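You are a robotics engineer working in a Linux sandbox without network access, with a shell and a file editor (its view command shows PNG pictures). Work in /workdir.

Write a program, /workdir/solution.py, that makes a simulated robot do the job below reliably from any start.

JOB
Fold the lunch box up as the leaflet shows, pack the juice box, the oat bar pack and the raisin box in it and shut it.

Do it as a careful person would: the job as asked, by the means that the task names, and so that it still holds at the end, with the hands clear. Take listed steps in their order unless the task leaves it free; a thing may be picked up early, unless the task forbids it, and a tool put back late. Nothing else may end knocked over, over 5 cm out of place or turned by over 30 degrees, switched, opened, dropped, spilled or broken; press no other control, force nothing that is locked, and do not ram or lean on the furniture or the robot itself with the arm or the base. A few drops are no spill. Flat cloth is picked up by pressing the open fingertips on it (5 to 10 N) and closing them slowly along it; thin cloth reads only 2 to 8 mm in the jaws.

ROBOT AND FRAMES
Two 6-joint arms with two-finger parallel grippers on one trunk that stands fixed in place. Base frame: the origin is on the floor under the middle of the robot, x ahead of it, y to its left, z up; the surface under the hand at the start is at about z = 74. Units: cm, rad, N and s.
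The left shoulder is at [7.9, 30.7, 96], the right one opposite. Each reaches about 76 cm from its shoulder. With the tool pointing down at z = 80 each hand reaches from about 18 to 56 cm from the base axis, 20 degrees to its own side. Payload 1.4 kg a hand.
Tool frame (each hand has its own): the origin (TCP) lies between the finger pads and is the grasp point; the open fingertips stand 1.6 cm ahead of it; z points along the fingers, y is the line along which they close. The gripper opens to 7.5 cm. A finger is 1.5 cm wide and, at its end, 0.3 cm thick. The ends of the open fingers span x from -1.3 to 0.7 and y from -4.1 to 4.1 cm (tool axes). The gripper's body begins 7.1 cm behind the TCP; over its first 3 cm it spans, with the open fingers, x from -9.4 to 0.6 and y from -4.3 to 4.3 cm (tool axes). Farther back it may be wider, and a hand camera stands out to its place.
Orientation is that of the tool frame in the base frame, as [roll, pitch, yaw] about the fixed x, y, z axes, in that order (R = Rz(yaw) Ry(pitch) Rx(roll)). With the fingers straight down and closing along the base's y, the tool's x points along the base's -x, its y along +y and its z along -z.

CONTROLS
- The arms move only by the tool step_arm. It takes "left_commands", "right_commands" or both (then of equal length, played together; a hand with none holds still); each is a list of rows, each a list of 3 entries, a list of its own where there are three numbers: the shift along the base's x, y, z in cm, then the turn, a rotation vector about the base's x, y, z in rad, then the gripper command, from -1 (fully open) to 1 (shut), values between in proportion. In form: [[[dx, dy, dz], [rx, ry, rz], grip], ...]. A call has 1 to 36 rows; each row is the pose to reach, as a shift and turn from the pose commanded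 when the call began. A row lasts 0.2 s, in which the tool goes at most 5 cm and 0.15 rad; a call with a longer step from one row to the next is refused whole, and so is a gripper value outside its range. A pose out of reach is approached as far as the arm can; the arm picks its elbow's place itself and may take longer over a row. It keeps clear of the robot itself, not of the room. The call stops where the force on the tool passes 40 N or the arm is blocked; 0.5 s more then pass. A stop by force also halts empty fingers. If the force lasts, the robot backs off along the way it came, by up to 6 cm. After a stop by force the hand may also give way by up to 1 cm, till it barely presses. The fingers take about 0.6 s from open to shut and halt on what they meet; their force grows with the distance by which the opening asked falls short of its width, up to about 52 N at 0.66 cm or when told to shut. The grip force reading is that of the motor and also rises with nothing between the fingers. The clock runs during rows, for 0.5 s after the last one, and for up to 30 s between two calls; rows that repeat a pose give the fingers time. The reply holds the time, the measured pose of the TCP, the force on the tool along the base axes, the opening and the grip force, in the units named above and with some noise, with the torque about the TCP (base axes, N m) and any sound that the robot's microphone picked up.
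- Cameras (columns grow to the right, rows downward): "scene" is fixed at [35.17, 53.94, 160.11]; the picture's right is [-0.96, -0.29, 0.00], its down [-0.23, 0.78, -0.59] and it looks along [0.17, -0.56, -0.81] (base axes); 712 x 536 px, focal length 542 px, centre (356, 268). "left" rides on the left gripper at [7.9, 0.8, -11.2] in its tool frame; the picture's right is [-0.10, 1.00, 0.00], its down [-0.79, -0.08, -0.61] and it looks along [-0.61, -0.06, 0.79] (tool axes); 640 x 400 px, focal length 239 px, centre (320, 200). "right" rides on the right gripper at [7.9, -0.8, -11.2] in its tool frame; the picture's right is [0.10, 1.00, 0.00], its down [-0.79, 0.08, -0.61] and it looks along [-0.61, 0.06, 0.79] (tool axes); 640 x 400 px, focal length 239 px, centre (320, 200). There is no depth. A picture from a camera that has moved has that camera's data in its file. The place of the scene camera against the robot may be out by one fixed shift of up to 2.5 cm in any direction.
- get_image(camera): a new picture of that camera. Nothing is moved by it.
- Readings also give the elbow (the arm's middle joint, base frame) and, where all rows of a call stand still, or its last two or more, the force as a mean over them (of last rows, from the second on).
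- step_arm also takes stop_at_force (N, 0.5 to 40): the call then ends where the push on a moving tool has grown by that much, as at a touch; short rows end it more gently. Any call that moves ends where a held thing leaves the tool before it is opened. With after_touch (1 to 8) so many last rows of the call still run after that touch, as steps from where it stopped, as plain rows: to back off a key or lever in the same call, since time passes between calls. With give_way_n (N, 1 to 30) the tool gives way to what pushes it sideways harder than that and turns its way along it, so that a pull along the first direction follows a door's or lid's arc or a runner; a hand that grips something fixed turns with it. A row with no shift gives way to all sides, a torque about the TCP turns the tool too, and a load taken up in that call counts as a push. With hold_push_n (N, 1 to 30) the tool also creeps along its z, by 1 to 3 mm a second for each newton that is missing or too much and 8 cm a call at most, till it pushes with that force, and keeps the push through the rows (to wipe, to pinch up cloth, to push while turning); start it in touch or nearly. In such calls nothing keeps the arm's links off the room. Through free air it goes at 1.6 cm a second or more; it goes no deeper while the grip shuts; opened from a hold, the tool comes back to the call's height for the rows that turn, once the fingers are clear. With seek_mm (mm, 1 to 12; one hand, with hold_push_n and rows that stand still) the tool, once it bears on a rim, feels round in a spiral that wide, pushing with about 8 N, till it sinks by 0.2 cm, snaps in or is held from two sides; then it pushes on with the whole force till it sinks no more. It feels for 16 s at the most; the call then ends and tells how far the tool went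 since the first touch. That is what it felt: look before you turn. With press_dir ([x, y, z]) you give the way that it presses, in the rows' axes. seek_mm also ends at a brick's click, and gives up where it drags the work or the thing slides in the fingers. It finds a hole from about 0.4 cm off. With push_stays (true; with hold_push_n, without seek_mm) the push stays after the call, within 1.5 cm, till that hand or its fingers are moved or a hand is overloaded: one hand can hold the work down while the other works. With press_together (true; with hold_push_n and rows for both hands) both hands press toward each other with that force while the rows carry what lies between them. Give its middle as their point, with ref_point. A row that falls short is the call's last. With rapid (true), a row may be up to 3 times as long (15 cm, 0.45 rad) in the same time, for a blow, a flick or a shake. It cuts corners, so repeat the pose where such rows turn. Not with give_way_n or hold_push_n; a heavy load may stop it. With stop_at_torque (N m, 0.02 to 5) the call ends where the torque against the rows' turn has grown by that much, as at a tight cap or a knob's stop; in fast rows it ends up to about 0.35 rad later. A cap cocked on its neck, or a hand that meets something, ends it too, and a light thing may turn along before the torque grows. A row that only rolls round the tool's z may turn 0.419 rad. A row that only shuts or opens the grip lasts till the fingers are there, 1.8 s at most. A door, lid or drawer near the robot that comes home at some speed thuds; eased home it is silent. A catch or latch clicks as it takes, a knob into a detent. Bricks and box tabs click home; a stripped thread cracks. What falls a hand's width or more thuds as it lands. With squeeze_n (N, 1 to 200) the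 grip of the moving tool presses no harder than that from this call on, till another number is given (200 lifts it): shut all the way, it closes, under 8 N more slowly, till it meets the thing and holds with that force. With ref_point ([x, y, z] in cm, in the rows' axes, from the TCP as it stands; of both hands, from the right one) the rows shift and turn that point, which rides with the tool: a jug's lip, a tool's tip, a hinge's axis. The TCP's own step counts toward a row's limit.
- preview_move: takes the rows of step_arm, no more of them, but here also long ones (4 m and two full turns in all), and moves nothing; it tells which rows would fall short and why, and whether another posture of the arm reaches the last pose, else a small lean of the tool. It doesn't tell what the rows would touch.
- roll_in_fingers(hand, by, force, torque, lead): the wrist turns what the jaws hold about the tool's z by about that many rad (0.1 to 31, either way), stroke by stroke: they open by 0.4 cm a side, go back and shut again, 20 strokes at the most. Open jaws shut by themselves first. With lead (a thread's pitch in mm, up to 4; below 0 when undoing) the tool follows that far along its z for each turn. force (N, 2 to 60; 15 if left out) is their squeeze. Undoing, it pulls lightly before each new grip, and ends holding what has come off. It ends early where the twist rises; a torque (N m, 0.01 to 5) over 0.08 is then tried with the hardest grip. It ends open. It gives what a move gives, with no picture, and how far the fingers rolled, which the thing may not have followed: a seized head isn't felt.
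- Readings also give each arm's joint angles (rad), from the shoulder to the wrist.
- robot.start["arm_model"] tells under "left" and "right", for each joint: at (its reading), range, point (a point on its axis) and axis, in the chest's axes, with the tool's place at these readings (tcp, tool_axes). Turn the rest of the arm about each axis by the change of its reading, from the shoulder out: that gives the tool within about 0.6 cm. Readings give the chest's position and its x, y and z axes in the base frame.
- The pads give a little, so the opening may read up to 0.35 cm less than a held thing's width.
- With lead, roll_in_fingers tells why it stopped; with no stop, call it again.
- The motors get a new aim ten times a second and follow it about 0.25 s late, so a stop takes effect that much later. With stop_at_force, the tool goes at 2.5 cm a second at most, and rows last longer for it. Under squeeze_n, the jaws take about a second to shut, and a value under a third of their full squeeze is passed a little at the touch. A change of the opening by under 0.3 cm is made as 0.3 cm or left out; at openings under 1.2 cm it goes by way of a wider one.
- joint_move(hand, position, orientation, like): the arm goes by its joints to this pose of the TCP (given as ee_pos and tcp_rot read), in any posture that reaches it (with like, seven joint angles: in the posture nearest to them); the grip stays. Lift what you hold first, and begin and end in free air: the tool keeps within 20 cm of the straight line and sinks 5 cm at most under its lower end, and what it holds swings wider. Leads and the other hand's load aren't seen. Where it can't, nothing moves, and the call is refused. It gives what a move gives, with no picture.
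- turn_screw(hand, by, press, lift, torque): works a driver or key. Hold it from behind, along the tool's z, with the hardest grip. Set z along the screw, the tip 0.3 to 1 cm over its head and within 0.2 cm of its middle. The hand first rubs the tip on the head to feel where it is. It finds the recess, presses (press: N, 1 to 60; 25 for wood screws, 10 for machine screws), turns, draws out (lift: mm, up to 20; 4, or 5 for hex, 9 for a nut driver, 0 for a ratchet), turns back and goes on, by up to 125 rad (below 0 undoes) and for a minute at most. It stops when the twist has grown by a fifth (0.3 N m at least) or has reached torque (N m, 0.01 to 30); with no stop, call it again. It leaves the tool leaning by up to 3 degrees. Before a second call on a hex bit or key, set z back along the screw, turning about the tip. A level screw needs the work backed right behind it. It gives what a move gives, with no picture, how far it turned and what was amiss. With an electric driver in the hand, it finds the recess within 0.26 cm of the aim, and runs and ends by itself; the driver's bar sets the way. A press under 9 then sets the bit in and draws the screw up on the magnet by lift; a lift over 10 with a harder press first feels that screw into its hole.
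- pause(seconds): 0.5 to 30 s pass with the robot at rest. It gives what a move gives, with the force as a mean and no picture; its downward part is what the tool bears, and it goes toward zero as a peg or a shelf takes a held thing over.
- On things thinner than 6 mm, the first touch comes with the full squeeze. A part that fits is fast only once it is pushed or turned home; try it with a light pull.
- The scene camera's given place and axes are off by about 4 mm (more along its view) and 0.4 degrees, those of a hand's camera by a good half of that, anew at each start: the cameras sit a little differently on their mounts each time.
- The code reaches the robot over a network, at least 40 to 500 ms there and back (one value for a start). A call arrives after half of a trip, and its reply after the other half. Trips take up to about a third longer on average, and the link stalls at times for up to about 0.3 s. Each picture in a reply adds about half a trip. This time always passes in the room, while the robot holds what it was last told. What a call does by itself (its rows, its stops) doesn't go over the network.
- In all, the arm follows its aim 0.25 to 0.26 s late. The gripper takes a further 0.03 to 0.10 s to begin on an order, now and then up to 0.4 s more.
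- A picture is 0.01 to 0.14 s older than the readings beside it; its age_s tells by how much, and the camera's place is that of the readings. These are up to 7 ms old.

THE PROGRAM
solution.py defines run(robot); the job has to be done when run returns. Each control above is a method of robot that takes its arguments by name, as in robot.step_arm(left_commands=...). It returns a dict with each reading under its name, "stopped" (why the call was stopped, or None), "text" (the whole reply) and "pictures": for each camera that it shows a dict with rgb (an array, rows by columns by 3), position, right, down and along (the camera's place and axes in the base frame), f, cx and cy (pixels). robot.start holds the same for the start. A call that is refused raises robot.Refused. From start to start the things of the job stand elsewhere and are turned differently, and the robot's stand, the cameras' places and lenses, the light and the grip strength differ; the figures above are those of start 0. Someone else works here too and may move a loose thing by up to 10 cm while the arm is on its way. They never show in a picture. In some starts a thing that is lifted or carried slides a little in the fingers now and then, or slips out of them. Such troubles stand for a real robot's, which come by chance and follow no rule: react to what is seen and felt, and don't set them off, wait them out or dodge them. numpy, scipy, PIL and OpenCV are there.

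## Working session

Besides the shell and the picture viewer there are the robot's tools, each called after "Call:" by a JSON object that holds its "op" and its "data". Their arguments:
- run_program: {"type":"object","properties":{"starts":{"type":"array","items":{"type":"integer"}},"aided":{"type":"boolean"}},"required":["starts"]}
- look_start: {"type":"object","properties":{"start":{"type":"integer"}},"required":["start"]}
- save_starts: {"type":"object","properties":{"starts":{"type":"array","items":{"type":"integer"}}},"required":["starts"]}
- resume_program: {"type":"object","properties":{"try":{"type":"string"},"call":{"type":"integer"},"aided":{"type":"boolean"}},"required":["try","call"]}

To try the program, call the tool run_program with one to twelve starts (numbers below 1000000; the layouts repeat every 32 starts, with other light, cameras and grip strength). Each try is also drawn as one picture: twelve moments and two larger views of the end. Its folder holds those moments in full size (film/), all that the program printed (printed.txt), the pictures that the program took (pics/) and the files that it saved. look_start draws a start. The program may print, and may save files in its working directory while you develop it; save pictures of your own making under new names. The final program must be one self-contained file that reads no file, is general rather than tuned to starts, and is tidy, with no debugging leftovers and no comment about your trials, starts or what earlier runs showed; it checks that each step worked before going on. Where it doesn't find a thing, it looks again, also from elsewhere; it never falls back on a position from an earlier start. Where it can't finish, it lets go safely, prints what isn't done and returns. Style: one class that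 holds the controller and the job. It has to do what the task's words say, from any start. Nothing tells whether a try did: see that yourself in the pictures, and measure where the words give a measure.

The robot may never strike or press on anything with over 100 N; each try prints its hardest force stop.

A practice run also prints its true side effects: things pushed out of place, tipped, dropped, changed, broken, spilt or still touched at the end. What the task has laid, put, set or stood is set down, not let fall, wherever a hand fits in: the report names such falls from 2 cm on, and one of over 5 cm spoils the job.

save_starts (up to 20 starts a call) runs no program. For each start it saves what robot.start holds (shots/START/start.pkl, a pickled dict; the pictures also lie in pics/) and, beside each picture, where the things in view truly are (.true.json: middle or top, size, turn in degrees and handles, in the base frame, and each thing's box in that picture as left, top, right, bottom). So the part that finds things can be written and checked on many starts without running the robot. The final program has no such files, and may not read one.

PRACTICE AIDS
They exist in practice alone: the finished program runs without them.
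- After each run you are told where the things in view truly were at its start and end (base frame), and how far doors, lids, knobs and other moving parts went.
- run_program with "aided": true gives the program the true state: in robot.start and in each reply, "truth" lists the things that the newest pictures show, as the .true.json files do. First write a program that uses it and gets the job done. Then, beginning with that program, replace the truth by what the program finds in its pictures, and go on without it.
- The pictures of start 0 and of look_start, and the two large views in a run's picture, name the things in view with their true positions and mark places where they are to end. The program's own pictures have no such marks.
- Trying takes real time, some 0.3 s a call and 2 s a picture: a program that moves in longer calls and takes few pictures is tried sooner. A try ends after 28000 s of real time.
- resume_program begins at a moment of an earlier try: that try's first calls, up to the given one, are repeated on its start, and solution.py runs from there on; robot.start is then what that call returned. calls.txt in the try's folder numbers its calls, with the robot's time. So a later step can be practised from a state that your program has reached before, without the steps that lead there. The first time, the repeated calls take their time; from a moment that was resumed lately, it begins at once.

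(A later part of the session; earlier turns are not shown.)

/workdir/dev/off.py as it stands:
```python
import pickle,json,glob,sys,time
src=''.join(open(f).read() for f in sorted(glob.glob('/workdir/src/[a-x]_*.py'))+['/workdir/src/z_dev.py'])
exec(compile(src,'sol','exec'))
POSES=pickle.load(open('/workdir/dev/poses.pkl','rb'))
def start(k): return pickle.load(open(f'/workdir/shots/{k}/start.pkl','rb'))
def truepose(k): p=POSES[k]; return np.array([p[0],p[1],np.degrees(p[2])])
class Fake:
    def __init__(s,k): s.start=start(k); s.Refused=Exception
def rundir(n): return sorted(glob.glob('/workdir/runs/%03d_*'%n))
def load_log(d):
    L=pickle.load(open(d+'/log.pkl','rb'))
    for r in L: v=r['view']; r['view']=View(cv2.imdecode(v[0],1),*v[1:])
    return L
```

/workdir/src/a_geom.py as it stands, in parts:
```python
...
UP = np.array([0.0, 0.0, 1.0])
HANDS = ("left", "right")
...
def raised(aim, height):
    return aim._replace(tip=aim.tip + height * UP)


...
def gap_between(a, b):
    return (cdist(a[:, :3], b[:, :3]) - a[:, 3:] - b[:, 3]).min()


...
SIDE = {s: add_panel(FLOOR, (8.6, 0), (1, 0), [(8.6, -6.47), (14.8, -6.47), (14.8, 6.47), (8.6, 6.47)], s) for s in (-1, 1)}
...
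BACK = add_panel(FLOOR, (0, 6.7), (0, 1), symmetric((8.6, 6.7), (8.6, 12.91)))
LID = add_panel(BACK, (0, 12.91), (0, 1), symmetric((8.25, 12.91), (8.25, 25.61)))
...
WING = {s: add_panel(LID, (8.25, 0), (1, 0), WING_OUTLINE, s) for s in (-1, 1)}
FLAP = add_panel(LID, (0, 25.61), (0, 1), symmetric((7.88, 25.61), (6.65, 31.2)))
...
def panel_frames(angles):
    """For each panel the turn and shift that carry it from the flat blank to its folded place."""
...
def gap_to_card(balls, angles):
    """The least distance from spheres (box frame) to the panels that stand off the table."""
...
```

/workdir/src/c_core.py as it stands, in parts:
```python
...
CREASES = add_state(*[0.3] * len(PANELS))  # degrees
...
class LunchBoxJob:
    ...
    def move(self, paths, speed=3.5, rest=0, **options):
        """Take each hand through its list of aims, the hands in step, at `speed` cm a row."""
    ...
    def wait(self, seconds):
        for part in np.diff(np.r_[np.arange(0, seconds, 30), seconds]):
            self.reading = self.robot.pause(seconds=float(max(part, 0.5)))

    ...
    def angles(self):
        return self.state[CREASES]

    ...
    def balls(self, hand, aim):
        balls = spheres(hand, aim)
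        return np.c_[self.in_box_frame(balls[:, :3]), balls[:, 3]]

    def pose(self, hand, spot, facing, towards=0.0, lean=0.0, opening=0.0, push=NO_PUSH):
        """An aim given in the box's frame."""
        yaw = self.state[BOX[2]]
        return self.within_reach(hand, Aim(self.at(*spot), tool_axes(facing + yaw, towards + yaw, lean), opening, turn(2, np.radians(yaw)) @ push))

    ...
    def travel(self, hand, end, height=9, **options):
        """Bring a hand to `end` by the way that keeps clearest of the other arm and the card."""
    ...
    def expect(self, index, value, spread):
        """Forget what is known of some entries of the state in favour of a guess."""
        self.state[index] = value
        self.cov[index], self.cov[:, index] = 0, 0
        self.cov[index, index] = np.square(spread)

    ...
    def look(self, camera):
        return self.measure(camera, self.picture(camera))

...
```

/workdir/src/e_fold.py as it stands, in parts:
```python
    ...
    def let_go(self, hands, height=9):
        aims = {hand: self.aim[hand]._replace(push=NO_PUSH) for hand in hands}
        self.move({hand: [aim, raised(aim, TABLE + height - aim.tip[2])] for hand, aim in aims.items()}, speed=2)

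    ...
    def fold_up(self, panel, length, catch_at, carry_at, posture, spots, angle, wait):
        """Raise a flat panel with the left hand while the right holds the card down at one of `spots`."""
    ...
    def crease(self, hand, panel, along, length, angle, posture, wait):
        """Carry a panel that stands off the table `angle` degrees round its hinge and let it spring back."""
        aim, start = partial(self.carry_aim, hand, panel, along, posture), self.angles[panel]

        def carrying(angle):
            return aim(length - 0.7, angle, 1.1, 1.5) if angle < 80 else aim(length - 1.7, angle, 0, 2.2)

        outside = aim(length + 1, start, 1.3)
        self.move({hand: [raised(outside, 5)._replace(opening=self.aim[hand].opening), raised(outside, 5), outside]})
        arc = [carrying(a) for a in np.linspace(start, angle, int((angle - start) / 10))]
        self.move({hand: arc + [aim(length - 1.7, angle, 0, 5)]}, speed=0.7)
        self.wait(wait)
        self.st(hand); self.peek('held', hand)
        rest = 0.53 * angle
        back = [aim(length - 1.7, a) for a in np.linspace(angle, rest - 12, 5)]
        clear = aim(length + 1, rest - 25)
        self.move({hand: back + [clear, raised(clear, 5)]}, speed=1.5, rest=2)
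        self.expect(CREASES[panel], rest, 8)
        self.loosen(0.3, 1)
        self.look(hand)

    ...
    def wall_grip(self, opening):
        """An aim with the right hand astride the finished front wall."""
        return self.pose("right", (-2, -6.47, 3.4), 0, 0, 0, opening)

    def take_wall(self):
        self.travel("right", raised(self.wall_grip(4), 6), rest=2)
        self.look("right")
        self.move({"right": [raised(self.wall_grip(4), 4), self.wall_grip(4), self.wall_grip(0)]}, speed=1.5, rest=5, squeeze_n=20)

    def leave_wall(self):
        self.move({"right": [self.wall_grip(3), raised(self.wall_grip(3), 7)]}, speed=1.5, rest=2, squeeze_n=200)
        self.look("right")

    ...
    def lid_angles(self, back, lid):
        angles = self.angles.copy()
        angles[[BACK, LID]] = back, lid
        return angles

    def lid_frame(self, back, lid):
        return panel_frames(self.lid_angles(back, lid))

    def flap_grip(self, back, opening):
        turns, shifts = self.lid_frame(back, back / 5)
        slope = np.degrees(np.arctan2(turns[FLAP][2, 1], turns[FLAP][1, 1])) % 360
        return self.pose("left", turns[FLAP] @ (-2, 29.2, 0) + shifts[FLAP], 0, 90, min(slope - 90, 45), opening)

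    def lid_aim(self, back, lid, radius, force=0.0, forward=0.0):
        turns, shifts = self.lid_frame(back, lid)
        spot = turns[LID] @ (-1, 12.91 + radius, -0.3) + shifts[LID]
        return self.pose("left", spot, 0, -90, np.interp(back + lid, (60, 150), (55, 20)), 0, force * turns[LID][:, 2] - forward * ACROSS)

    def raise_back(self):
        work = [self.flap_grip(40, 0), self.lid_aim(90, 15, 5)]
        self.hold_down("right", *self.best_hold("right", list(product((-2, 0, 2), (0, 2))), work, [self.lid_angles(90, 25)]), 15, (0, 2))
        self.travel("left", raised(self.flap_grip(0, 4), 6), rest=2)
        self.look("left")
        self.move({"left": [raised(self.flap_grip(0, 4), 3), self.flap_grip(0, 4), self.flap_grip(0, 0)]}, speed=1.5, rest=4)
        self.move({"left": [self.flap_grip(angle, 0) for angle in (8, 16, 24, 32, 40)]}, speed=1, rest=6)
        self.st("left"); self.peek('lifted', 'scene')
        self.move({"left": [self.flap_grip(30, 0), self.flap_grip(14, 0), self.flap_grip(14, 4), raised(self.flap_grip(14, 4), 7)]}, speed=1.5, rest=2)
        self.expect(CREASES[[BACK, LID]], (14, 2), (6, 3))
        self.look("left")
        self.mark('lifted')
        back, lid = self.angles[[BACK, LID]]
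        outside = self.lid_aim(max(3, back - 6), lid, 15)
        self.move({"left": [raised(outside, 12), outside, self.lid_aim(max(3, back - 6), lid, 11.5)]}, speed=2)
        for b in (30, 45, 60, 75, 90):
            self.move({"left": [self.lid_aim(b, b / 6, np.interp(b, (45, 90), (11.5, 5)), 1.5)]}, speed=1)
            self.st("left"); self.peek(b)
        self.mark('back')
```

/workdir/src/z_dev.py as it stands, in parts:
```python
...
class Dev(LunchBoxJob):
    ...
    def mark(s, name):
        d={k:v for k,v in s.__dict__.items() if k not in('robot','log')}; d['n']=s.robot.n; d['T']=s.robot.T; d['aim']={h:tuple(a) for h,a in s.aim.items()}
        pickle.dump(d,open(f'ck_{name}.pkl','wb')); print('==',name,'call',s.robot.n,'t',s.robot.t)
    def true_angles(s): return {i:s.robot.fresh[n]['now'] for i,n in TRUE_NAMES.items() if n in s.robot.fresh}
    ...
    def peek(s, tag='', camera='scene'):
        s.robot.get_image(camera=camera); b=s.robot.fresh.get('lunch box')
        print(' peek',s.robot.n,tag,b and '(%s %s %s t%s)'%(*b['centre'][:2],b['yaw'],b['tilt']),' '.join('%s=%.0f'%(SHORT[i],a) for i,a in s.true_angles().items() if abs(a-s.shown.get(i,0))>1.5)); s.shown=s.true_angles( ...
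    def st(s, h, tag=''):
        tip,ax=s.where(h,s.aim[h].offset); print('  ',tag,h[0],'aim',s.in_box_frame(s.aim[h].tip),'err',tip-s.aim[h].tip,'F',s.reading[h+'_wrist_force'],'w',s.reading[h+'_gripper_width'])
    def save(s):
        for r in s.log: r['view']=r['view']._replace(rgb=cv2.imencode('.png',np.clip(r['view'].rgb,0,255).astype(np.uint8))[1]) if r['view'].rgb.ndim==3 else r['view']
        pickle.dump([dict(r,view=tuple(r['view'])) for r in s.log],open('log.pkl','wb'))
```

```bash
cd /workdir/dev; cat > t15.py <<'E'
exec(open('off.py').read())
j=Dev(Fake(22),'/workdir/runs/081_start22/ck_flap.pkl'); self=j
def flap(back,lean,u=-2,facing=0):
    turns, shifts = self.lid_frame(back, back / 5)
    return self.pose("left", turns[FLAP] @ (u, 29.2, 0) + shifts[FLAP], facing, 90, lean, 0)
def wing(s,back,facing,towards,lean,lid=None):
    turns, shifts = self.lid_frame(back, back / 6 if lid is None else lid)
    return self.pose("left", turns[WING[s]] @ (s*11.5, 20.5, 0) + shifts[WING[s]], facing, towards, lean, 0)
L={'flap35/40':flap(35,40),'flap35/20':flap(35,20),'wn45':wing(-1,45,-90,0,0),'wn45+90':wing(-1,45,90,0,0),'wf45':wing(1,45,-90,0,0),'wf45+90':wing(1,45,90,0,0),'wn45lean':wing(-1,45,-90,-90,15),'wf45lean':wing(1,45,-90,-90,15),'push90':j.lid_aim(90,15,5)}
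Rr={'grip-2':j.wall_grip(0),'grip+4':j.pose('right',(4,-6.47,3.4),0),'grip2 f180':j.pose('right',(2,-6.47,3.4),180),'grip-5 lean30':j.pose('right',(-4,-6.47,3.8),0,0,30),'pin':j.pose('right',(-2,0,.2),74,74,44),'pin0':j.pose('right',(-2,0,.2),0,60,40)}
print('R',{k:round(gap_to_card(j.balls('right',r),j.lid_angles(90,25)),1) for k,r in Rr.items()})
for k,l in L.items():
    print(k,'lean %.0f'%np.degrees(np.arccos(-l.axes[2,2])),[ (n,float(round(gap_between(j.balls('left',l),j.balls('right',r)),1))) for n,r in Rr.items()])
E
timeout 550 python3 t15.py
```

```text
Traceback (most recent call last):
  File "/workdir/dev/t15.py", line 10, in <module>
    Rr={'grip-2':j.wall_grip(0),'grip+4':j.pose('right',(4,-6.47,3.4),0),'grip2 f180':j.pose('right',(2,-6.47,3.4),180),'grip-5 lean30':j.pose('right',(-4,-6.47,3.8),0,0,30),'pin':j.pose('right',(-2,0,.2),74,74,44),'pin0':j.pose('right',(-2,0,.2),0,60,40)}
                                                                                      ~~~~~~^^^^^^^^^^^^^^^^^^^^^^^^^^^
  File "sol", line 597, in pose
  File "sol", line 605, in within_reach
Failed: the right hand cannot reach [41.5 -5.6 77.4]
```

```bash
cd /workdir/dev; sed -i "s/'grip2 f180':j.pose('right',(2,-6.47,3.4),180),//" t15.py; timeout 550 python3 t15.py
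```

```text
R {'grip-2': np.float64(-0.5), 'grip+4': np.float64(-0.5), 'grip-5 lean30': np.float64(-1.2), 'pin': np.float64(-0.2), 'pin0': np.float64(-0.4)}
flap35/40 lean 40 [('grip-2', -0.5), ('grip+4', 0.9), ('grip-5 lean30', 4.0), ('pin', 5.5), ('pin0', 6.6)]
flap35/20 lean 20 [('grip-2', 6.3), ('grip+4', 6.3), ('grip-5 lean30', 9.4), ('pin', 12.1), ('pin0', 13.4)]
wn45 lean 0 [('grip-2', 4.2), ('grip+4', 7.2), ('grip-5 lean30', 2.2), ('pin', 5.2), ('pin0', 8.2)]
wn45+90 lean 4 [('grip-2', 7.4), ('grip+4', 10.4), ('grip-5 lean30', 1.7), ('pin', 7.5), ('pin0', 9.4)]
wf45 lean 0 [('grip-2', 2.6), ('grip+4', 2.8), ('grip-5 lean30', 8.1), ('pin', 8.0), ('pin0', 9.1)]
wf45+90 lean 0 [('grip-2', 2.9), ('grip+4', 3.4), ('grip-5 lean30', 10.0), ('pin', 10.0), ('pin0', 11.0)]
wn45lean lean 15 [('grip-2', 8.9), ('grip+4', 10.5), ('grip-5 lean30', 4.4), ('pin', 7.8), ('pin0', 10.3)]
wf45lean lean 15 [('grip-2', 4.7), ('grip+4', 5.0), ('grip-5 lean30', 9.9), ('pin', 10.5), ('pin0', 11.4)]
push90 lean 38 [('grip-2', 6.6), ('grip+4', 7.5), ('grip-5 lean30', 8.1), ('pin', 2.6), ('pin0', 7.1)]
```

```bash
cd /workdir; python3 - <<'E'
p='src/e_fold.py'; s=open(p).read()
a=s.index("    def flap_grip(self"); b=s.index("    def lid_aim(self")
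s=s[:a]+'''    def wing_grip(self, back, opening):
        """An aim with the left hand astride the near wing, which pivots between the pads as the back wall rises."""
        turns, shifts = self.lid_frame(back, back / 6)
        return self.pose("left", turns[WING[-1]] @ (-11.2, 20.3, 0) + shifts[WING[-1]], -90, 0, 0, opening)

'''+s[b:]
a=s.index("        work = [self.flap_grip(40"); b=s.index("        self.expect(CREASES[[BACK, LID]], (14, 2)")
s=s[:a]+'''        self.take_wall()
        self.move({"right": [self.wall_grip(0)._replace(push=-4 * UP)]})
        self.travel("left", raised(self.wing_grip(0, 4), 6), rest=2)
        self.look("left")
        self.move({"left": [raised(self.wing_grip(0, 4), 4), self.wing_grip(0, 4), self.wing_grip(0, 0)]}, speed=1.5, rest=5, squeeze_n=10)
        self.move({"left": [self.wing_grip(angle, 0) for angle in (8, 16, 24, 32, 40, 45)]}, speed=1, rest=6)
        self.st("left"); self.peek('lifted', 'scene')
        self.move({"left": [self.wing_grip(30, 0), self.wing_grip(16, 0), self.wing_grip(16, 3), raised(self.wing_grip(16, 3), 8)]}, speed=1.5, rest=2, squeeze_n=200)
'''+s[b:]
open(p,'w').write(s)
E
./mk f4
```

```text
(no output)
```

Call:
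{"op": "resume_program", "data": {"try": "081_start22", "call": 322, "aided": true}}

```text
start 22: the program ran to its end; ended at 856 s after 22 calls; force stops 0; side effects: lunch box front is still touched; lunch box inner is still touched; lunch box lid is still touched; picture: runs/084_start22/film.png
truly, at the start (base frame, cm): lunch box middle [38.9, 14.1, 74.1], turned 13.0 degrees; juice box middle [52.2, -18.5, 75.5], turned -35.0 degrees; lunch box inside top [38.9, 14.2, 74.2], turned 13.0 degrees; oat bar pack middle [36.4, -24.3, 74.9], turned -127.0 degrees; raisin box middle [22.9, -16.9, 75.0], turned 37.0 degrees; lunch box left side middle [27.5, 11.4, 74.1], turned to -0.0 degrees (shut 90.0, open 0.0); lunch box left front ear middle [29.6, 2.3, 74.1], turned to -0.0 degrees (shut 90.0, open 0.0); lunch box left back ear middle [25.4, 20.6, 74.1], turned to 0.0 degrees (shut 90.0, open 0.0); lunch box front wall middle [41.1, 4.5, 74.1], turned to -0.0 degrees (shut 90.0, open 0.0); lunch box back wall middle [36.7, 23.6, 74.1], turned to -0.0 degrees (shut 90.0, open 0.0); lunch box wall top middle [41.9, 1.2, 74.1], turned to -0.0 degrees (shut 90.0, open 0.0); lunch box inner wall middle [42.6, -2.0, 74.1], turned to -0.0 degrees (shut 90.0, open 0.0); lunch box right side middle [50.3, 16.7, 74.1], turned to -0.0 degrees (shut 90.0, open 0.0); lunch box left lid wing middle [24.2, 30.8, 74.1], turned to 0.0 degrees (shut 90.0, open 0.0); lunch box lid middle [34.6, 32.8, 74.1], turned to 0.0 degrees (shut 90.0, open 0.0); lunch box right front ear middle [52.4, 7.5, 74.1], turned to -0.0 degrees (shut 90.0, open 0.0)
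truly, at the end (base frame, cm): lunch box middle [39.5, 0.9, 74.1], turned -1.0 degrees; juice box middle [52.2, -18.5, 75.5], turned -35.0 degrees; lunch box inside top [39.5, 1.0, 74.2], turned -1.0 degrees; oat bar pack middle [36.4, -24.3, 74.9], turned -127.0 degrees; raisin box middle [22.9, -16.9, 75.0], turned 37.0 degrees; lunch box lid middle [39.6, 5.9, 86.5], turned to 14.7 degrees (shut 90.0, open 0.0); lunch box wall top middle [39.4, -5.7, 80.3], turned to 86.5 degrees (shut 90.0, open 0.0); lunch box inner wall middle [39.4, -5.4, 77.3], turned to 93.9 degrees (shut 90.0, open 0.0); lunch box front wall middle [39.4, -5.9, 77.2], turned to 89.7 degrees (shut 90.0, open 0.0); lunch box left front ear middle [33.7, -5.6, 77.2], turned to 89.6 degrees (shut 90.0, open 0.0); lunch box lid flap middle [39.5, 1.9, 91.4], turned to 103.6 degrees (shut 90.0, open 0.0); lunch box left lid wing middle [31.3, 3.7, 86.3], turned to 90.1 degrees (shut 90.0, open 0.0); lunch box right front ear middle [45.1, -5.7, 77.2], turned to 89.6 degrees (shut 90.0, open 0.0); lunch box left side middle [30.9, 1.0, 77.2], turned to 89.1 degrees (shut 90.0, open 0.0); lunch box back wall middle [39.6, 7.6, 77.3], turned to 89.8 degrees (shut 90.0, open 0.0); lunch box right lid wing middle [47.6, 3.5, 86.3], turned to 96.0 degrees (shut 90.0, open 0.0)
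truly, parts that move: lunch box left side turns from 90 (shut) to 0 (open) degrees: -0 at the start, -0 to 89.1 on the way, 89.1 at the end; lunch box left front ear turns from 90 (shut) to 0 (open) degrees: -0 at the start, -0 to 90 on the way, 89.6 at the end; lunch box left back ear turns from 90 (shut) to 0 (open) degrees: 0 at the start, 0 to 87.6 on the way, 87.6 at the end; lunch box front wall turns from 90 (shut) to 0 (open) degrees: -0 at the start, -0 to 90.4 on the way, 89.7 at the end; lunch box back wall turns from 90 (shut) to 0 (open) degrees: -0 at the start, -0.1 to 89.8 on the way, 89.8 at the end; lunch box wall top turns from 90 (shut) to 0 (open) degrees: -0 at the start, -0 to 87.2 on the way, 86.5 at the end; lunch box inner wall turns from 90 (shut) to 0 (open) degrees: -0 at the start, -0 to 93.9 on the way, 93.9 at the end; lunch box right side turns from 90 (shut) to 0 (open) degrees: -0 at the start, -0 to 89.1 on the way, 89.1 at the end
 look 324 r 275/317 box [39.4  0.7 -0.1] (39.4 0.8 0.0 t0) 
 look 328 l 177/209 box [39.4  0.8 -0.1] (39.4 0.7 0.0 t0) 
    l aim [-8.2 13.3 12.1] err [-0.3  0.7 -0.3] F [-1.0, 2.3, -1.9] w 0.16
 peek 331 lifted (39.4 0.9 0.0 t2) S-=89 S+=89 Ef-=90 B=46 L=-7
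 look 333 l 225/293 box [39.4  0.8 -0.1] (39.5 0.9 -1.0 t0) 
== lifted call 333 t 837.2
    l aim [-1.  21.7  9.5] err [-0.1 -0.5  0.5] F [3.7, 0.8, -1.8] w 0.0
 peek 336 30 (39.5 0.9 -1.0 t0) Ef+=90 L=10 W+=96
    l aim [-1.  18.3 13.4] err [-0.1 -0.4  0.3] F [-3.9, -1.4, 0.2] w 0.0
 peek 338 45 (39.5 0.9 -1.0 t1) L=14
    l aim [-1.  13.3 14.1] err [-0.1 -0.4  0.3] F [1.4, 1.7, 0.3] w 0.0
 peek 340 60 (39.5 0.9 -1.0 t1) L=17
    l aim [-1.   8.9 13.2] err [-0.3 -0.3  0.1] F [-1.2, 0.7, -0.6] w 0.0
 peek 342 75 (39.5 0.9 -1.0 t0) B=73
    l aim [-1.   5.7 11.2] err [-0.1 -0.3  0.1] F [-4.0, 1.8, 0.4] w 0.0
 peek 344 90 (39.5 0.9 -1.0 t0) B=90 L=15
== back call 344 t 855.5
```

```bash
cd /workdir; cat > dev/f4.py <<'E'
def run(robot):
    j=Dev(robot,'/workdir/runs/084_start22/ck_back.pkl'); j.use_truth=True; j.edge=19; h='right'
    try:
        j.wait(15)
        j.move({'left':[j.lid_aim(b,10,6) for b in (75,60,45,35)]},speed=1.5)
        j.move({'left':[j.lid_aim(35,5,15), raised(j.lid_aim(35,5,16),6)]},speed=2.5)
        j.expect(CREASES[[BACK,LID]],(50,0),(8,5))
        j.leave_wall(); j.peek('rest'); j.mark('rest')
        brace=lambda v,w=4.5: j.pose('right',(-2,v,w),0,90,30)
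        j.move({'right':[raised(brace(-9),5),brace(-9),brace(-7.1)]},speed=2)
        back,lid=j.angles[[BACK,LID]]
        j.move({'left':[j.lid_aim(back-12,lid,16),j.lid_aim(back-10,lid,9)]},speed=2)
        for b,l,r in ((60,10,8),(75,15,7),(90,20,6),(90,35,7),(90,50,8),(90,60,9),(90,66,9.5)):
            j.move({'left':[j.lid_aim(b,l,r,1.5)]},speed=1)
            j.st('left'); j.st('right'); j.peek((b,l))
        j.mark('near')
    except Failed as e: print('FAILED',e)
    j.save()
E
./mk f4
```

```text
(no output)
```

Call:
{"op": "resume_program", "data": {"try": "084_start22", "call": 344, "aided": true}}

```text
start 22: the program ran to its end; ended at 900 s after 22 calls; force stops 0; side effects: lunch box front is still touched; lunch box lid is still touched; picture: runs/085_start22/film.png
truly, at the start (base frame, cm): lunch box middle [38.9, 14.1, 74.1], turned 13.0 degrees; juice box middle [52.2, -18.5, 75.5], turned -35.0 degrees; lunch box inside top [38.9, 14.2, 74.2], turned 13.0 degrees; oat bar pack middle [36.4, -24.3, 74.9], turned -127.0 degrees; raisin box middle [22.9, -16.9, 75.0], turned 37.0 degrees; lunch box left side middle [27.5, 11.4, 74.1], turned to -0.0 degrees (shut 90.0, open 0.0); lunch box left front ear middle [29.6, 2.3, 74.1], turned to -0.0 degrees (shut 90.0, open 0.0); lunch box left back ear middle [25.4, 20.6, 74.1], turned to 0.0 degrees (shut 90.0, open 0.0); lunch box front wall middle [41.1, 4.5, 74.1], turned to -0.0 degrees (shut 90.0, open 0.0); lunch box back wall middle [36.7, 23.6, 74.1], turned to -0.0 degrees (shut 90.0, open 0.0); lunch box wall top middle [41.9, 1.2, 74.1], turned to -0.0 degrees (shut 90.0, open 0.0); lunch box inner wall middle [42.6, -2.0, 74.1], turned to -0.0 degrees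 (shut 90.0, open 0.0); lunch box right side middle [50.3, 16.7, 74.1], turned to -0.0 degrees (shut 90.0, open 0.0); lunch box left lid wing middle [24.2, 30.8, 74.1], turned to 0.0 degrees (shut 90.0, open 0.0); lunch box lid middle [34.6, 32.8, 74.1], turned to 0.0 degrees (shut 90.0, open 0.0); lunch box right front ear middle [52.4, 7.5, 74.1], turned to -0.0 degrees (shut 90.0, open 0.0)
truly, at the end (base frame, cm): lunch box middle [39.6, 0.7, 74.4], turned -1.0 degrees; juice box middle [52.2, -18.5, 75.5], turned -35.0 degrees; lunch box inside top [39.6, 0.8, 74.5], turned -1.0 degrees; oat bar pack middle [36.4, -24.3, 74.9], turned -127.0 degrees; raisin box middle [22.9, -16.9, 75.0], turned 37.0 degrees; lunch box lid middle [39.6, 1.1, 83.3], turned to 65.5 degrees (shut 90.0, open 0.0); lunch box wall top middle [39.5, -6.1, 80.3], turned to 85.3 degrees (shut 90.0, open 0.0); lunch box front wall middle [39.5, -6.2, 77.2], turned to 89.6 degrees (shut 90.0, open 0.0); lunch box inner wall middle [39.5, -5.7, 77.3], turned to 94.0 degrees (shut 90.0, open 0.0); lunch box lid flap middle [39.5, -5.2, 82.9], turned to 103.5 degrees (shut 90.0, open 0.0); lunch box left lid wing middle [31.3, 0.0, 81.2], turned to 90.1 degrees (shut 90.0, open 0.0); lunch box right front ear middle [45.2, -6.0, 77.2], turned to 89.6 degrees (shut 90.0, open 0.0); lunch box right lid wing middle [47.6, -0.2, 81.3], turned to 95.9 degrees (shut 90.0, open 0.0); lunch box back wall middle [39.7, 7.2, 77.9], turned to 90.4 degrees (shut 90.0, open 0.0); lunch box left side middle [30.9, 0.6, 77.5], turned to 89.1 degrees (shut 90.0, open 0.0); lunch box left back ear middle [34.0, 7.1, 77.9], turned to 90.0 degrees (shut 90.0, open 0.0)
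truly, parts that move: lunch box left side turns from 90 (shut) to 0 (open) degrees: -0 at the start, -0 to 89.1 on the way, 89.1 at the end; lunch box left front ear turns from 90 (shut) to 0 (open) degrees: -0 at the start, -0 to -0 on the way, -0 at the end; lunch box left back ear turns from 90 (shut) to 0 (open) degrees: 0 at the start, 0 to 90 on the way, 90 at the end; lunch box front wall turns from 90 (shut) to 0 (open) degrees: -0 at the start, -0 to 90.4 on the way, 89.6 at the end; lunch box back wall turns from 90 (shut) to 0 (open) degrees: -0 at the start, -0.1 to 90.4 on the way, 90.4 at the end; lunch box wall top turns from 90 (shut) to 0 (open) degrees: -0 at the start, -0 to 87.2 on the way, 85.3 at the end; lunch box inner wall turns from 90 (shut) to 0 (open) degrees: -0 at the start, -0 to 94 on the way, 94 at the end; lunch box right side turns from 90 (shut) to 0 (open) degrees: -0 at the start, -0 to 89.1 on the way, 89.1 at the end
 look 349 r 39/175 box [39.5  0.8 -0.1] (39.5 0.9 -1.0 t0) B=41 L=6
 peek 350 rest (39.5 0.9 -1.0 t0) S+=89 Eb-=87 Eb+=87 L=6
== rest call 350 t 879.2
    l aim [-1.  12.8 12.9] err [-0.1 -0.4  0.3] F [4.0, 0.7, -0.9] w 0.0
    r aim [-2.  -7.1  4.5] err [-0.1  0.1  0.1] F [-1.3, -0.2, 0.4] w 0.0
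 peek 354 (60, 10) (39.5 0.6 -1.0 t0) B=62
    l aim [-1.   8.6 13.1] err [-0.1 -0.4  0.3] F [1.4, 0.5, -0.9] w 0.0
    r aim [-2.  -7.1  4.5] err [-0.1  0.1  0.1] F [-0.6, -0.5, -0.2] w 0.0
 peek 356 (75, 15) (39.5 0.6 -1.0 t0) Eb-=89 B=78 L=9
    l aim [-1.   4.9 12. ] err [-0.  -0.3  0.1] F [-2.8, 0.9, 0.2] w 0.0
    r aim [-2.  -7.1  4.5] err [-0.1  0.1  0.1] F [-0.8, -0.4, -0.4] w 0.0
 peek 358 (90, 20) (39.5 0.6 -1.0 t0) B=90 L=16
    l aim [-1.   2.9 12.2] err [-0.1  0.  -0.1] F [-2.4, 3.1, 0.3] w 0.0
    r aim [-2.  -7.1  4.5] err [-0.1  0.1  0. ] F [-1.5, -1.6, 0.3] w 0.0
 peek 360 (90, 35) (39.6 0.6 -1.0 t2) L=29
    l aim [-1.   0.8 11.7] err [-0.1  0.2 -0.3] F [-4.6, 4.2, 0.9] w 0.0
    r aim [-2.  -7.1  4.5] err [-0.  0.  0.] F [-0.1, -1.5, 0.6] w 0.0
 peek 362 (90, 50) (39.6 0.8 -1.0 t5) L=47
    l aim [-1.  -0.9 11. ] err [-0.1  0.2 -0.3] F [-1.7, 1.5, 0.1] w 0.0
    r aim [-2.  -7.1  4.5] err [-0.1  0.   0. ] F [-1.9, -0.4, 0.4] w 0.0
 peek 364 (90, 60) (39.6 0.8 -1.0 t4) L=59
    l aim [-1.  -1.9 10.4] err [-0.1  0.4 -0.3] F [-4.7, 3.3, 0.9] w 0.0
    r aim [-2.  -7.1  4.5] err [-0.  0.  0.] F [-1.2, 0.3, 0.0] w 0.0
 peek 366 (90, 66) (39.6 0.7 -1.0 t3) L=66
== near call 366 t 899.6
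```

```bash
cd /workdir; ls runs/085_start22/pics | tail -12; cat mont
```

```text
419_scene.json
419_scene.png
421_scene.json
421_scene.png
423_scene.json
423_scene.png
425_scene.json
425_scene.png
427_scene.json
427_scene.png
429_scene.json
429_scene.png
#!/usr/bin/env python3
# mont run cols scale items...   items: pic numbers like 15 or 15:x0,y0,x1,y1
import sys,glob,cv2,numpy as np
run=sys.argv[1]
run=sorted(glob.glob('/workdir/runs/*'),key=lambda p:int(p.split('/')[-1].split('_')[0]))[int(run)] if run.startswith('-') else glob.glob(f'/workdir/runs/{int(run):03d}_*')[0]
cols=int(sys.argv[2]);sc=float(sys.argv[3]);ims=[]
items=sys.argv[4:] or [p.split('/')[-1][:-4] for p in sorted(glob.glob(run+'/pics/*.png')) if not p.split('/')[-1].startswith('000')]
for it in items:
    n,_,crop=it.partition(':')
    f=(glob.glob(f'{run}/pics/{int(n):03d}_*.png') if n.isdigit() else glob.glob(f'{run}/pics/{n}.png')+glob.glob(f'{run}/{n}*.png')+glob.glob(f'{run}/{n}*.jpg'))[0]
    im=cv2.imread(f)
    if crop: a,b,c,d=map(int,crop.split(','));im=im[b:d,a:c]
    im=cv2.resize(im,None,fx=sc,fy=sc,interpolation=cv2.INTER_CUBIC if sc>1 else cv2.INTER_AREA)
    cv2.putText(im,f.split('/')[-1][:-4],(4,16),0,.55,(0,255,255),1,cv2.LINE_AA);ims.append(im)
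h=max(i.shape[0] for i in ims);w=max(i.shape[1] for i in ims)
W=np.zeros((h*((len(ims)+cols-1)//cols),w*cols,3),np.uint8)
for k,i in enumerate(ims): W[k//cols*h:k//cols*h+i.shape[0],k%cols*w:k%cols*w+i.shape[1]]=i
cv2.imwrite('/workdir/dev/v.png',W)
```

View /workdir/runs/085_start22/film.png

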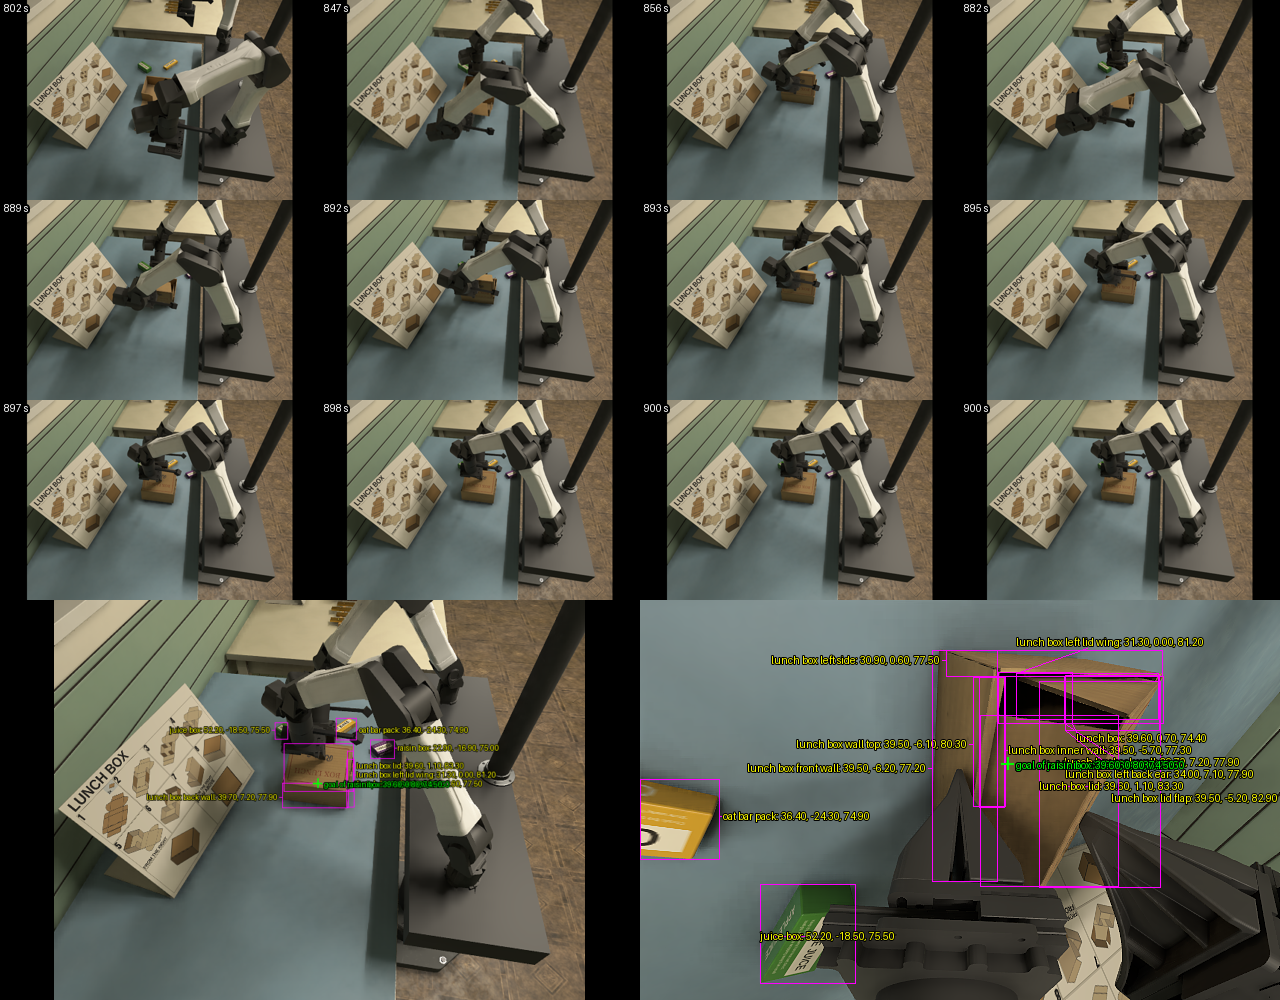

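```bash
cd /workdir; cat > dev/f4.py <<'E'
def run(robot):
    j=Dev(robot,'/workdir/runs/085_start22/ck_near.pkl'); j.use_truth=True; j.edge=19; h='right'
    try:
        for l,f in ((70,1.5),(76,1.5),(83,1.5),(90,2),(90,5),(90,9)):
            j.move({'left':[j.lid_aim(90,l,10,f)]},speed=.6,rest=2)
            j.st('left'); j.peek((l,f),'right')
        j.wait(15)
        j.mark('shut')
        for l in (88,80,65,50):
            j.move({'left':[j.lid_aim(90,l,10,0)]},speed=.6,rest=3); j.peek(l,'right'); print(j.true_angles())
    except Failed as e: print('FAILED',e)
    j.save()
E
./mk f4
```

```text
(no output)
```

Call:
{"op": "resume_program", "data": {"try": "085_start22", "call": 366, "aided": true}}

```text
start 22: the program ran to its end; ended at 938 s after 21 calls; force stops 0; side effects: lunch box front is still touched; picture: runs/086_start22/film.png
truly, at the start (base frame, cm): lunch box middle [38.9, 14.1, 74.1], turned 13.0 degrees; juice box middle [52.2, -18.5, 75.5], turned -35.0 degrees; lunch box inside top [38.9, 14.2, 74.2], turned 13.0 degrees; oat bar pack middle [36.4, -24.3, 74.9], turned -127.0 degrees; raisin box middle [22.9, -16.9, 75.0], turned 37.0 degrees; lunch box left side middle [27.5, 11.4, 74.1], turned to -0.0 degrees (shut 90.0, open 0.0); lunch box left front ear middle [29.6, 2.3, 74.1], turned to -0.0 degrees (shut 90.0, open 0.0); lunch box left back ear middle [25.4, 20.6, 74.1], turned to 0.0 degrees (shut 90.0, open 0.0); lunch box front wall middle [41.1, 4.5, 74.1], turned to -0.0 degrees (shut 90.0, open 0.0); lunch box back wall middle [36.7, 23.6, 74.1], turned to -0.0 degrees (shut 90.0, open 0.0); lunch box wall top middle [41.9, 1.2, 74.1], turned to -0.0 degrees (shut 90.0, open 0.0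); lunch box inner wall middle [42.6, -2.0, 74.1], turned to -0.0 degrees (shut 90.0, open 0.0); lunch box right side middle [50.3, 16.7, 74.1], turned to -0.0 degrees (shut 90.0, open 0.0); lunch box left lid wing middle [24.2, 30.8, 74.1], turned to 0.0 degrees (shut 90.0, open 0.0); lunch box lid middle [34.6, 32.8, 74.1], turned to 0.0 degrees (shut 90.0, open 0.0); lunch box right front ear middle [52.4, 7.5, 74.1], turned to -0.0 degrees (shut 90.0, open 0.0)
truly, at the end (base frame, cm): lunch box middle [39.5, 0.5, 74.1], turned -1.0 degrees; juice box middle [52.2, -18.5, 75.5], turned -35.0 degrees; lunch box inside top [39.5, 0.6, 74.2], turned -1.0 degrees; oat bar pack middle [36.4, -24.3, 74.9], turned -127.0 degrees; raisin box middle [22.9, -16.9, 75.0], turned 37.0 degrees; lunch box wall top middle [39.5, -6.0, 80.3], turned to 85.2 degrees (shut 90.0, open 0.0); lunch box front wall middle [39.4, -6.2, 77.2], turned to 89.6 degrees (shut 90.0, open 0.0); lunch box inner wall middle [39.5, -5.7, 77.3], turned to 94.1 degrees (shut 90.0, open 0.0); lunch box left front ear middle [33.8, -5.9, 77.2], turned to 89.6 degrees (shut 90.0, open 0.0); lunch box lid middle [39.5, 2.5, 83.8], turned to 60.7 degrees (shut 90.0, open 0.0); lunch box lid flap middle [39.5, -3.7, 84.9], turned to 102.9 degrees (shut 90.0, open 0.0); lunch box left lid wing middle [31.3, 1.0, 82.1], turned to 90.1 degrees (shut 90.0, open 0.0); lunch box left side middle [30.9, 0.6, 77.2], turned to 89.5 degrees (shut 90.0, open 0.0); lunch box back wall middle [39.6, 7.5, 77.2], turned to 85.1 degrees (shut 90.0, open 0.0); lunch box left back ear middle [33.9, 7.1, 77.2], turned to 89.4 degrees (shut 90.0, open 0.0); lunch box right side middle [48.1, 0.4, 77.2], turned to 89.5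 degrees (shut 90.0, open 0.0)
truly, parts that move: lunch box left side turns from 90 (shut) to 0 (open) degrees: -0 at the start, -0 to 89.5 on the way, 89.5 at the end; lunch box left front ear turns from 90 (shut) to 0 (open) degrees: -0 at the start, -0 to 90.1 on the way, 89.6 at the end; lunch box left back ear turns from 90 (shut) to 0 (open) degrees: 0 at the start, 0 to 90 on the way, 89.4 at the end; lunch box front wall turns from 90 (shut) to 0 (open) degrees: -0 at the start, -0 to 90.4 on the way, 89.6 at the end; lunch box back wall turns from 90 (shut) to 0 (open) degrees: -0 at the start, -0 to 90.4 on the way, 85.1 at the end; lunch box wall top turns from 90 (shut) to 0 (open) degrees: -0 at the start, -0 to 86.5 on the way, 85.2 at the end; lunch box inner wall turns from 90 (shut) to 0 (open) degrees: -0 at the start, -0 to 94.1 on the way, 94.1 at the end; lunch box right side turns from 90 (shut) to 0 (open) degrees: -0 at the start, -0 to 89.5 on the way, 89.5 at the end
    l aim [-1.  -2.6 10. ] err [-0.2  0.4 -0.4] F [-0.4, 1.9, 0.3] w 0.0
 peek 368 (70, 1.5) (39.6 0.5 -1.0 t0) Ef-=90 L=70
    l aim [-1.  -2.9  9. ] err [-0.2  0.3 -0.4] F [-1.2, 1.9, 0.3] w 0.0
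 peek 370 (76, 1.5) (39.6 0.5 -1.0 t0) L=76
    l aim [-1.  -3.2  7.8] err [-0.1  0.4 -0.5] F [-0.7, 1.4, 0.1] w 0.0
 peek 372 (83, 1.5) (39.6 0.5 -1.0 t0) L=85
    l aim [-1.  -3.3  6.6] err [-0.1  0.5 -0.3] F [-0.2, 2.0, 1.5] w 0.0
 peek 374 (90, 2) (39.6 0.5 -1.0 t0) S+=89 L=92
    l aim [-1.  -3.3  6.6] err [-0.2  0.5 -0.6] F [-0.3, 0.1, 4.5] w 0.0
 peek 376 (90, 5) (39.5 0.5 -1.0 t0) 
    l aim [-1.  -3.3  6.6] err [-0.2  0.6 -0.7] F [0.0, 0.5, 7.8] w 0.0
 peek 378 (90, 9) (39.5 0.5 -1.0 t0) 
== shut call 379 t 927.7
 peek 381 88 (39.5 0.5 -1.0 t0) L=91
{1: 89.5, 2: 89.5, 3: 89.6, 4: 89.8, 7: 89.6, 8: 85.2, 9: 94.1, 10: 90.2, 11: 91.3, 12: 90.1, 14: 103.0}
 peek 383 80 (39.5 0.5 -1.0 t0) B=88 L=82
{1: 89.5, 3: 89.6, 4: 89.5, 7: 89.6, 8: 85.2, 9: 94.1, 10: 87.6, 11: 82.5, 12: 90.1, 14: 102.9}
 peek 385 65 (39.5 0.5 -1.0 t0) L=69
{1: 89.5, 3: 89.6, 4: 89.4, 7: 89.6, 8: 85.2, 9: 94.1, 10: 86.4, 11: 69.3, 12: 90.1, 14: 102.9}
 peek 387 50 (39.5 0.5 -1.0 t0) S+=90 L=61
{1: 89.5, 2: 89.5, 3: 89.6, 4: 89.4, 7: 89.6, 8: 85.2, 9: 94.1, 10: 85.1, 11: 60.8, 12: 90.1, 14: 102.9}
```

```bash
cd /workdir
python3 - <<'E'
p='src/e_fold.py'; s=open(p).read()
a=s.index("        self.expect(CREASES[[BACK, LID]], (14, 2)")
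s=s[:a]+'''        self.expect(CREASES[[BACK, LID]], (16, -2), (6, 3))
        self.look("left")
        back, lid = self.angles[[BACK, LID]]
        outside = self.lid_aim(max(3, back - 6), lid, 15)
        self.move({"left": [raised(outside, 12), outside, self.lid_aim(max(3, back - 6), lid, 11.5)]}, speed=2)
        self.move({"left": [self.lid_aim(b, b / 6, np.interp(b, (45, 90), (11.5, 5)), 1.5) for b in (30, 45, 60, 75, 90)]}, speed=1)
        self.wait(15)
        self.st("left"); self.peek('back held')
        self.move({"left": [self.lid_aim(b, 10, 6) for b in (75, 60, 45, 33)] + [self.lid_aim(33, 5, 15), raised(self.lid_aim(33, 5, 16), 6)]}, speed=1.5)
        self.expect(CREASES[[BACK, LID]], (45, 6), (6, 4))
        self.leave_wall()

    def brace_aim(self, v, w=4.5):
        return self.pose("right", (-2, v, w), 0, 90, 45)

    def flap_aim(self, lid, flap, force=0.0):
        """An aim for the right fingertips on the outside of the flap, with the back wall upright."""
        angles = self.lid_angles(90, lid)
        angles[FLAP] = flap
        turns, shifts = panel_frames(angles)
        return self.pose("right", turns[FLAP] @ (-1, 29, -0.25) + shifts[FLAP], 0, 90, 45, 0, force * turns[FLAP][:, 2])

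    def shut_lid(self):
        back, lid, flap = self.angles[[BACK, LID, FLAP]]
        self.travel("right", self.brace_aim(-9), 12)
        self.move({"right": [self.brace_aim(-7.1)]}, speed=1.5)
        self.move({"left": [raised(self.lid_aim(back - 12, lid, 17), 5), self.lid_aim(back - 12, lid, 16), self.lid_aim(back - 10, lid, 9)]}, speed=2)
        self.move({"left": [self.lid_aim(*step, 1.5) for step in ((60, 10, 8), (75, 15, 7), (90, 20, 6), (90, 35, 6), (90, 48, 6))]}, speed=1)
        self.peek('half', 'right'); self.mark('half')
        self.move({"right": [self.brace_aim(-12, 5), self.brace_aim(-12, 15), self.flap_aim(48, flap - 25)]}, speed=2)
        for lid, angle in ((48, flap), (48, 85), (50, 100), (54, 112), (64, 112), (75, 108)):
            self.move({"left": [self.lid_aim(90, lid, 6, 1.5)], "right": [self.flap_aim(lid, angle, 2)]}, speed=0.7)
            self.st('left'); self.st('right'); self.peek((lid, angle), 'right'); print(gap_between(*(self.balls(h, self.aim[h]) for h in HANDS)))
        self.move({"right": [self.flap_aim(75, 60), self.brace_aim(-9), self.brace_aim(-7.2)]}, speed=1.5)
        self.peek('in', 'right')
        self.move({"left": [self.lid_aim(90, 80, 8, 2), self.lid_aim(90, 90, 10, 3), self.lid_aim(90, 90, 10, 7)]}, speed=0.7)
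        self.wait(15)
        self.peek('pressed', 'right')
        self.let_go(["left"], 14)
        self.peek('free', 'right')
'''
s=s.replace("self.move({hand: arc + [aim(length - 1.7, angle, 0, 5)]}, speed=0.7)","self.move({hand: arc + [aim(length - 1.7, angle, 0, 5 if panel in SIDE.values() else 2.2)]}, speed=0.7)")
open(p,'w').write(s)
E
cat > dev/f4.py <<'E'
def run(robot):
    j=Dev(robot,'/workdir/runs/080_start22/ck_w2.pkl'); j.use_truth=True; j.edge=19; h='right'
    try:
        j.fold_up(FLAP,5.59,-2,-2,(0,-80,22),list(product((-3,0,3),(14,16))),128,1); j.peek('flap'); j.mark('flap')
        j.raise_back(); j.peek('rest'); j.mark('rest')
        j.shut_lid()
        j.wait(30); j.peek('later','right'); print(j.true_angles())
    except Failed as e: print('FAILED',e)
    j.save()
E
./mk f4
```

```text
(no output)
```

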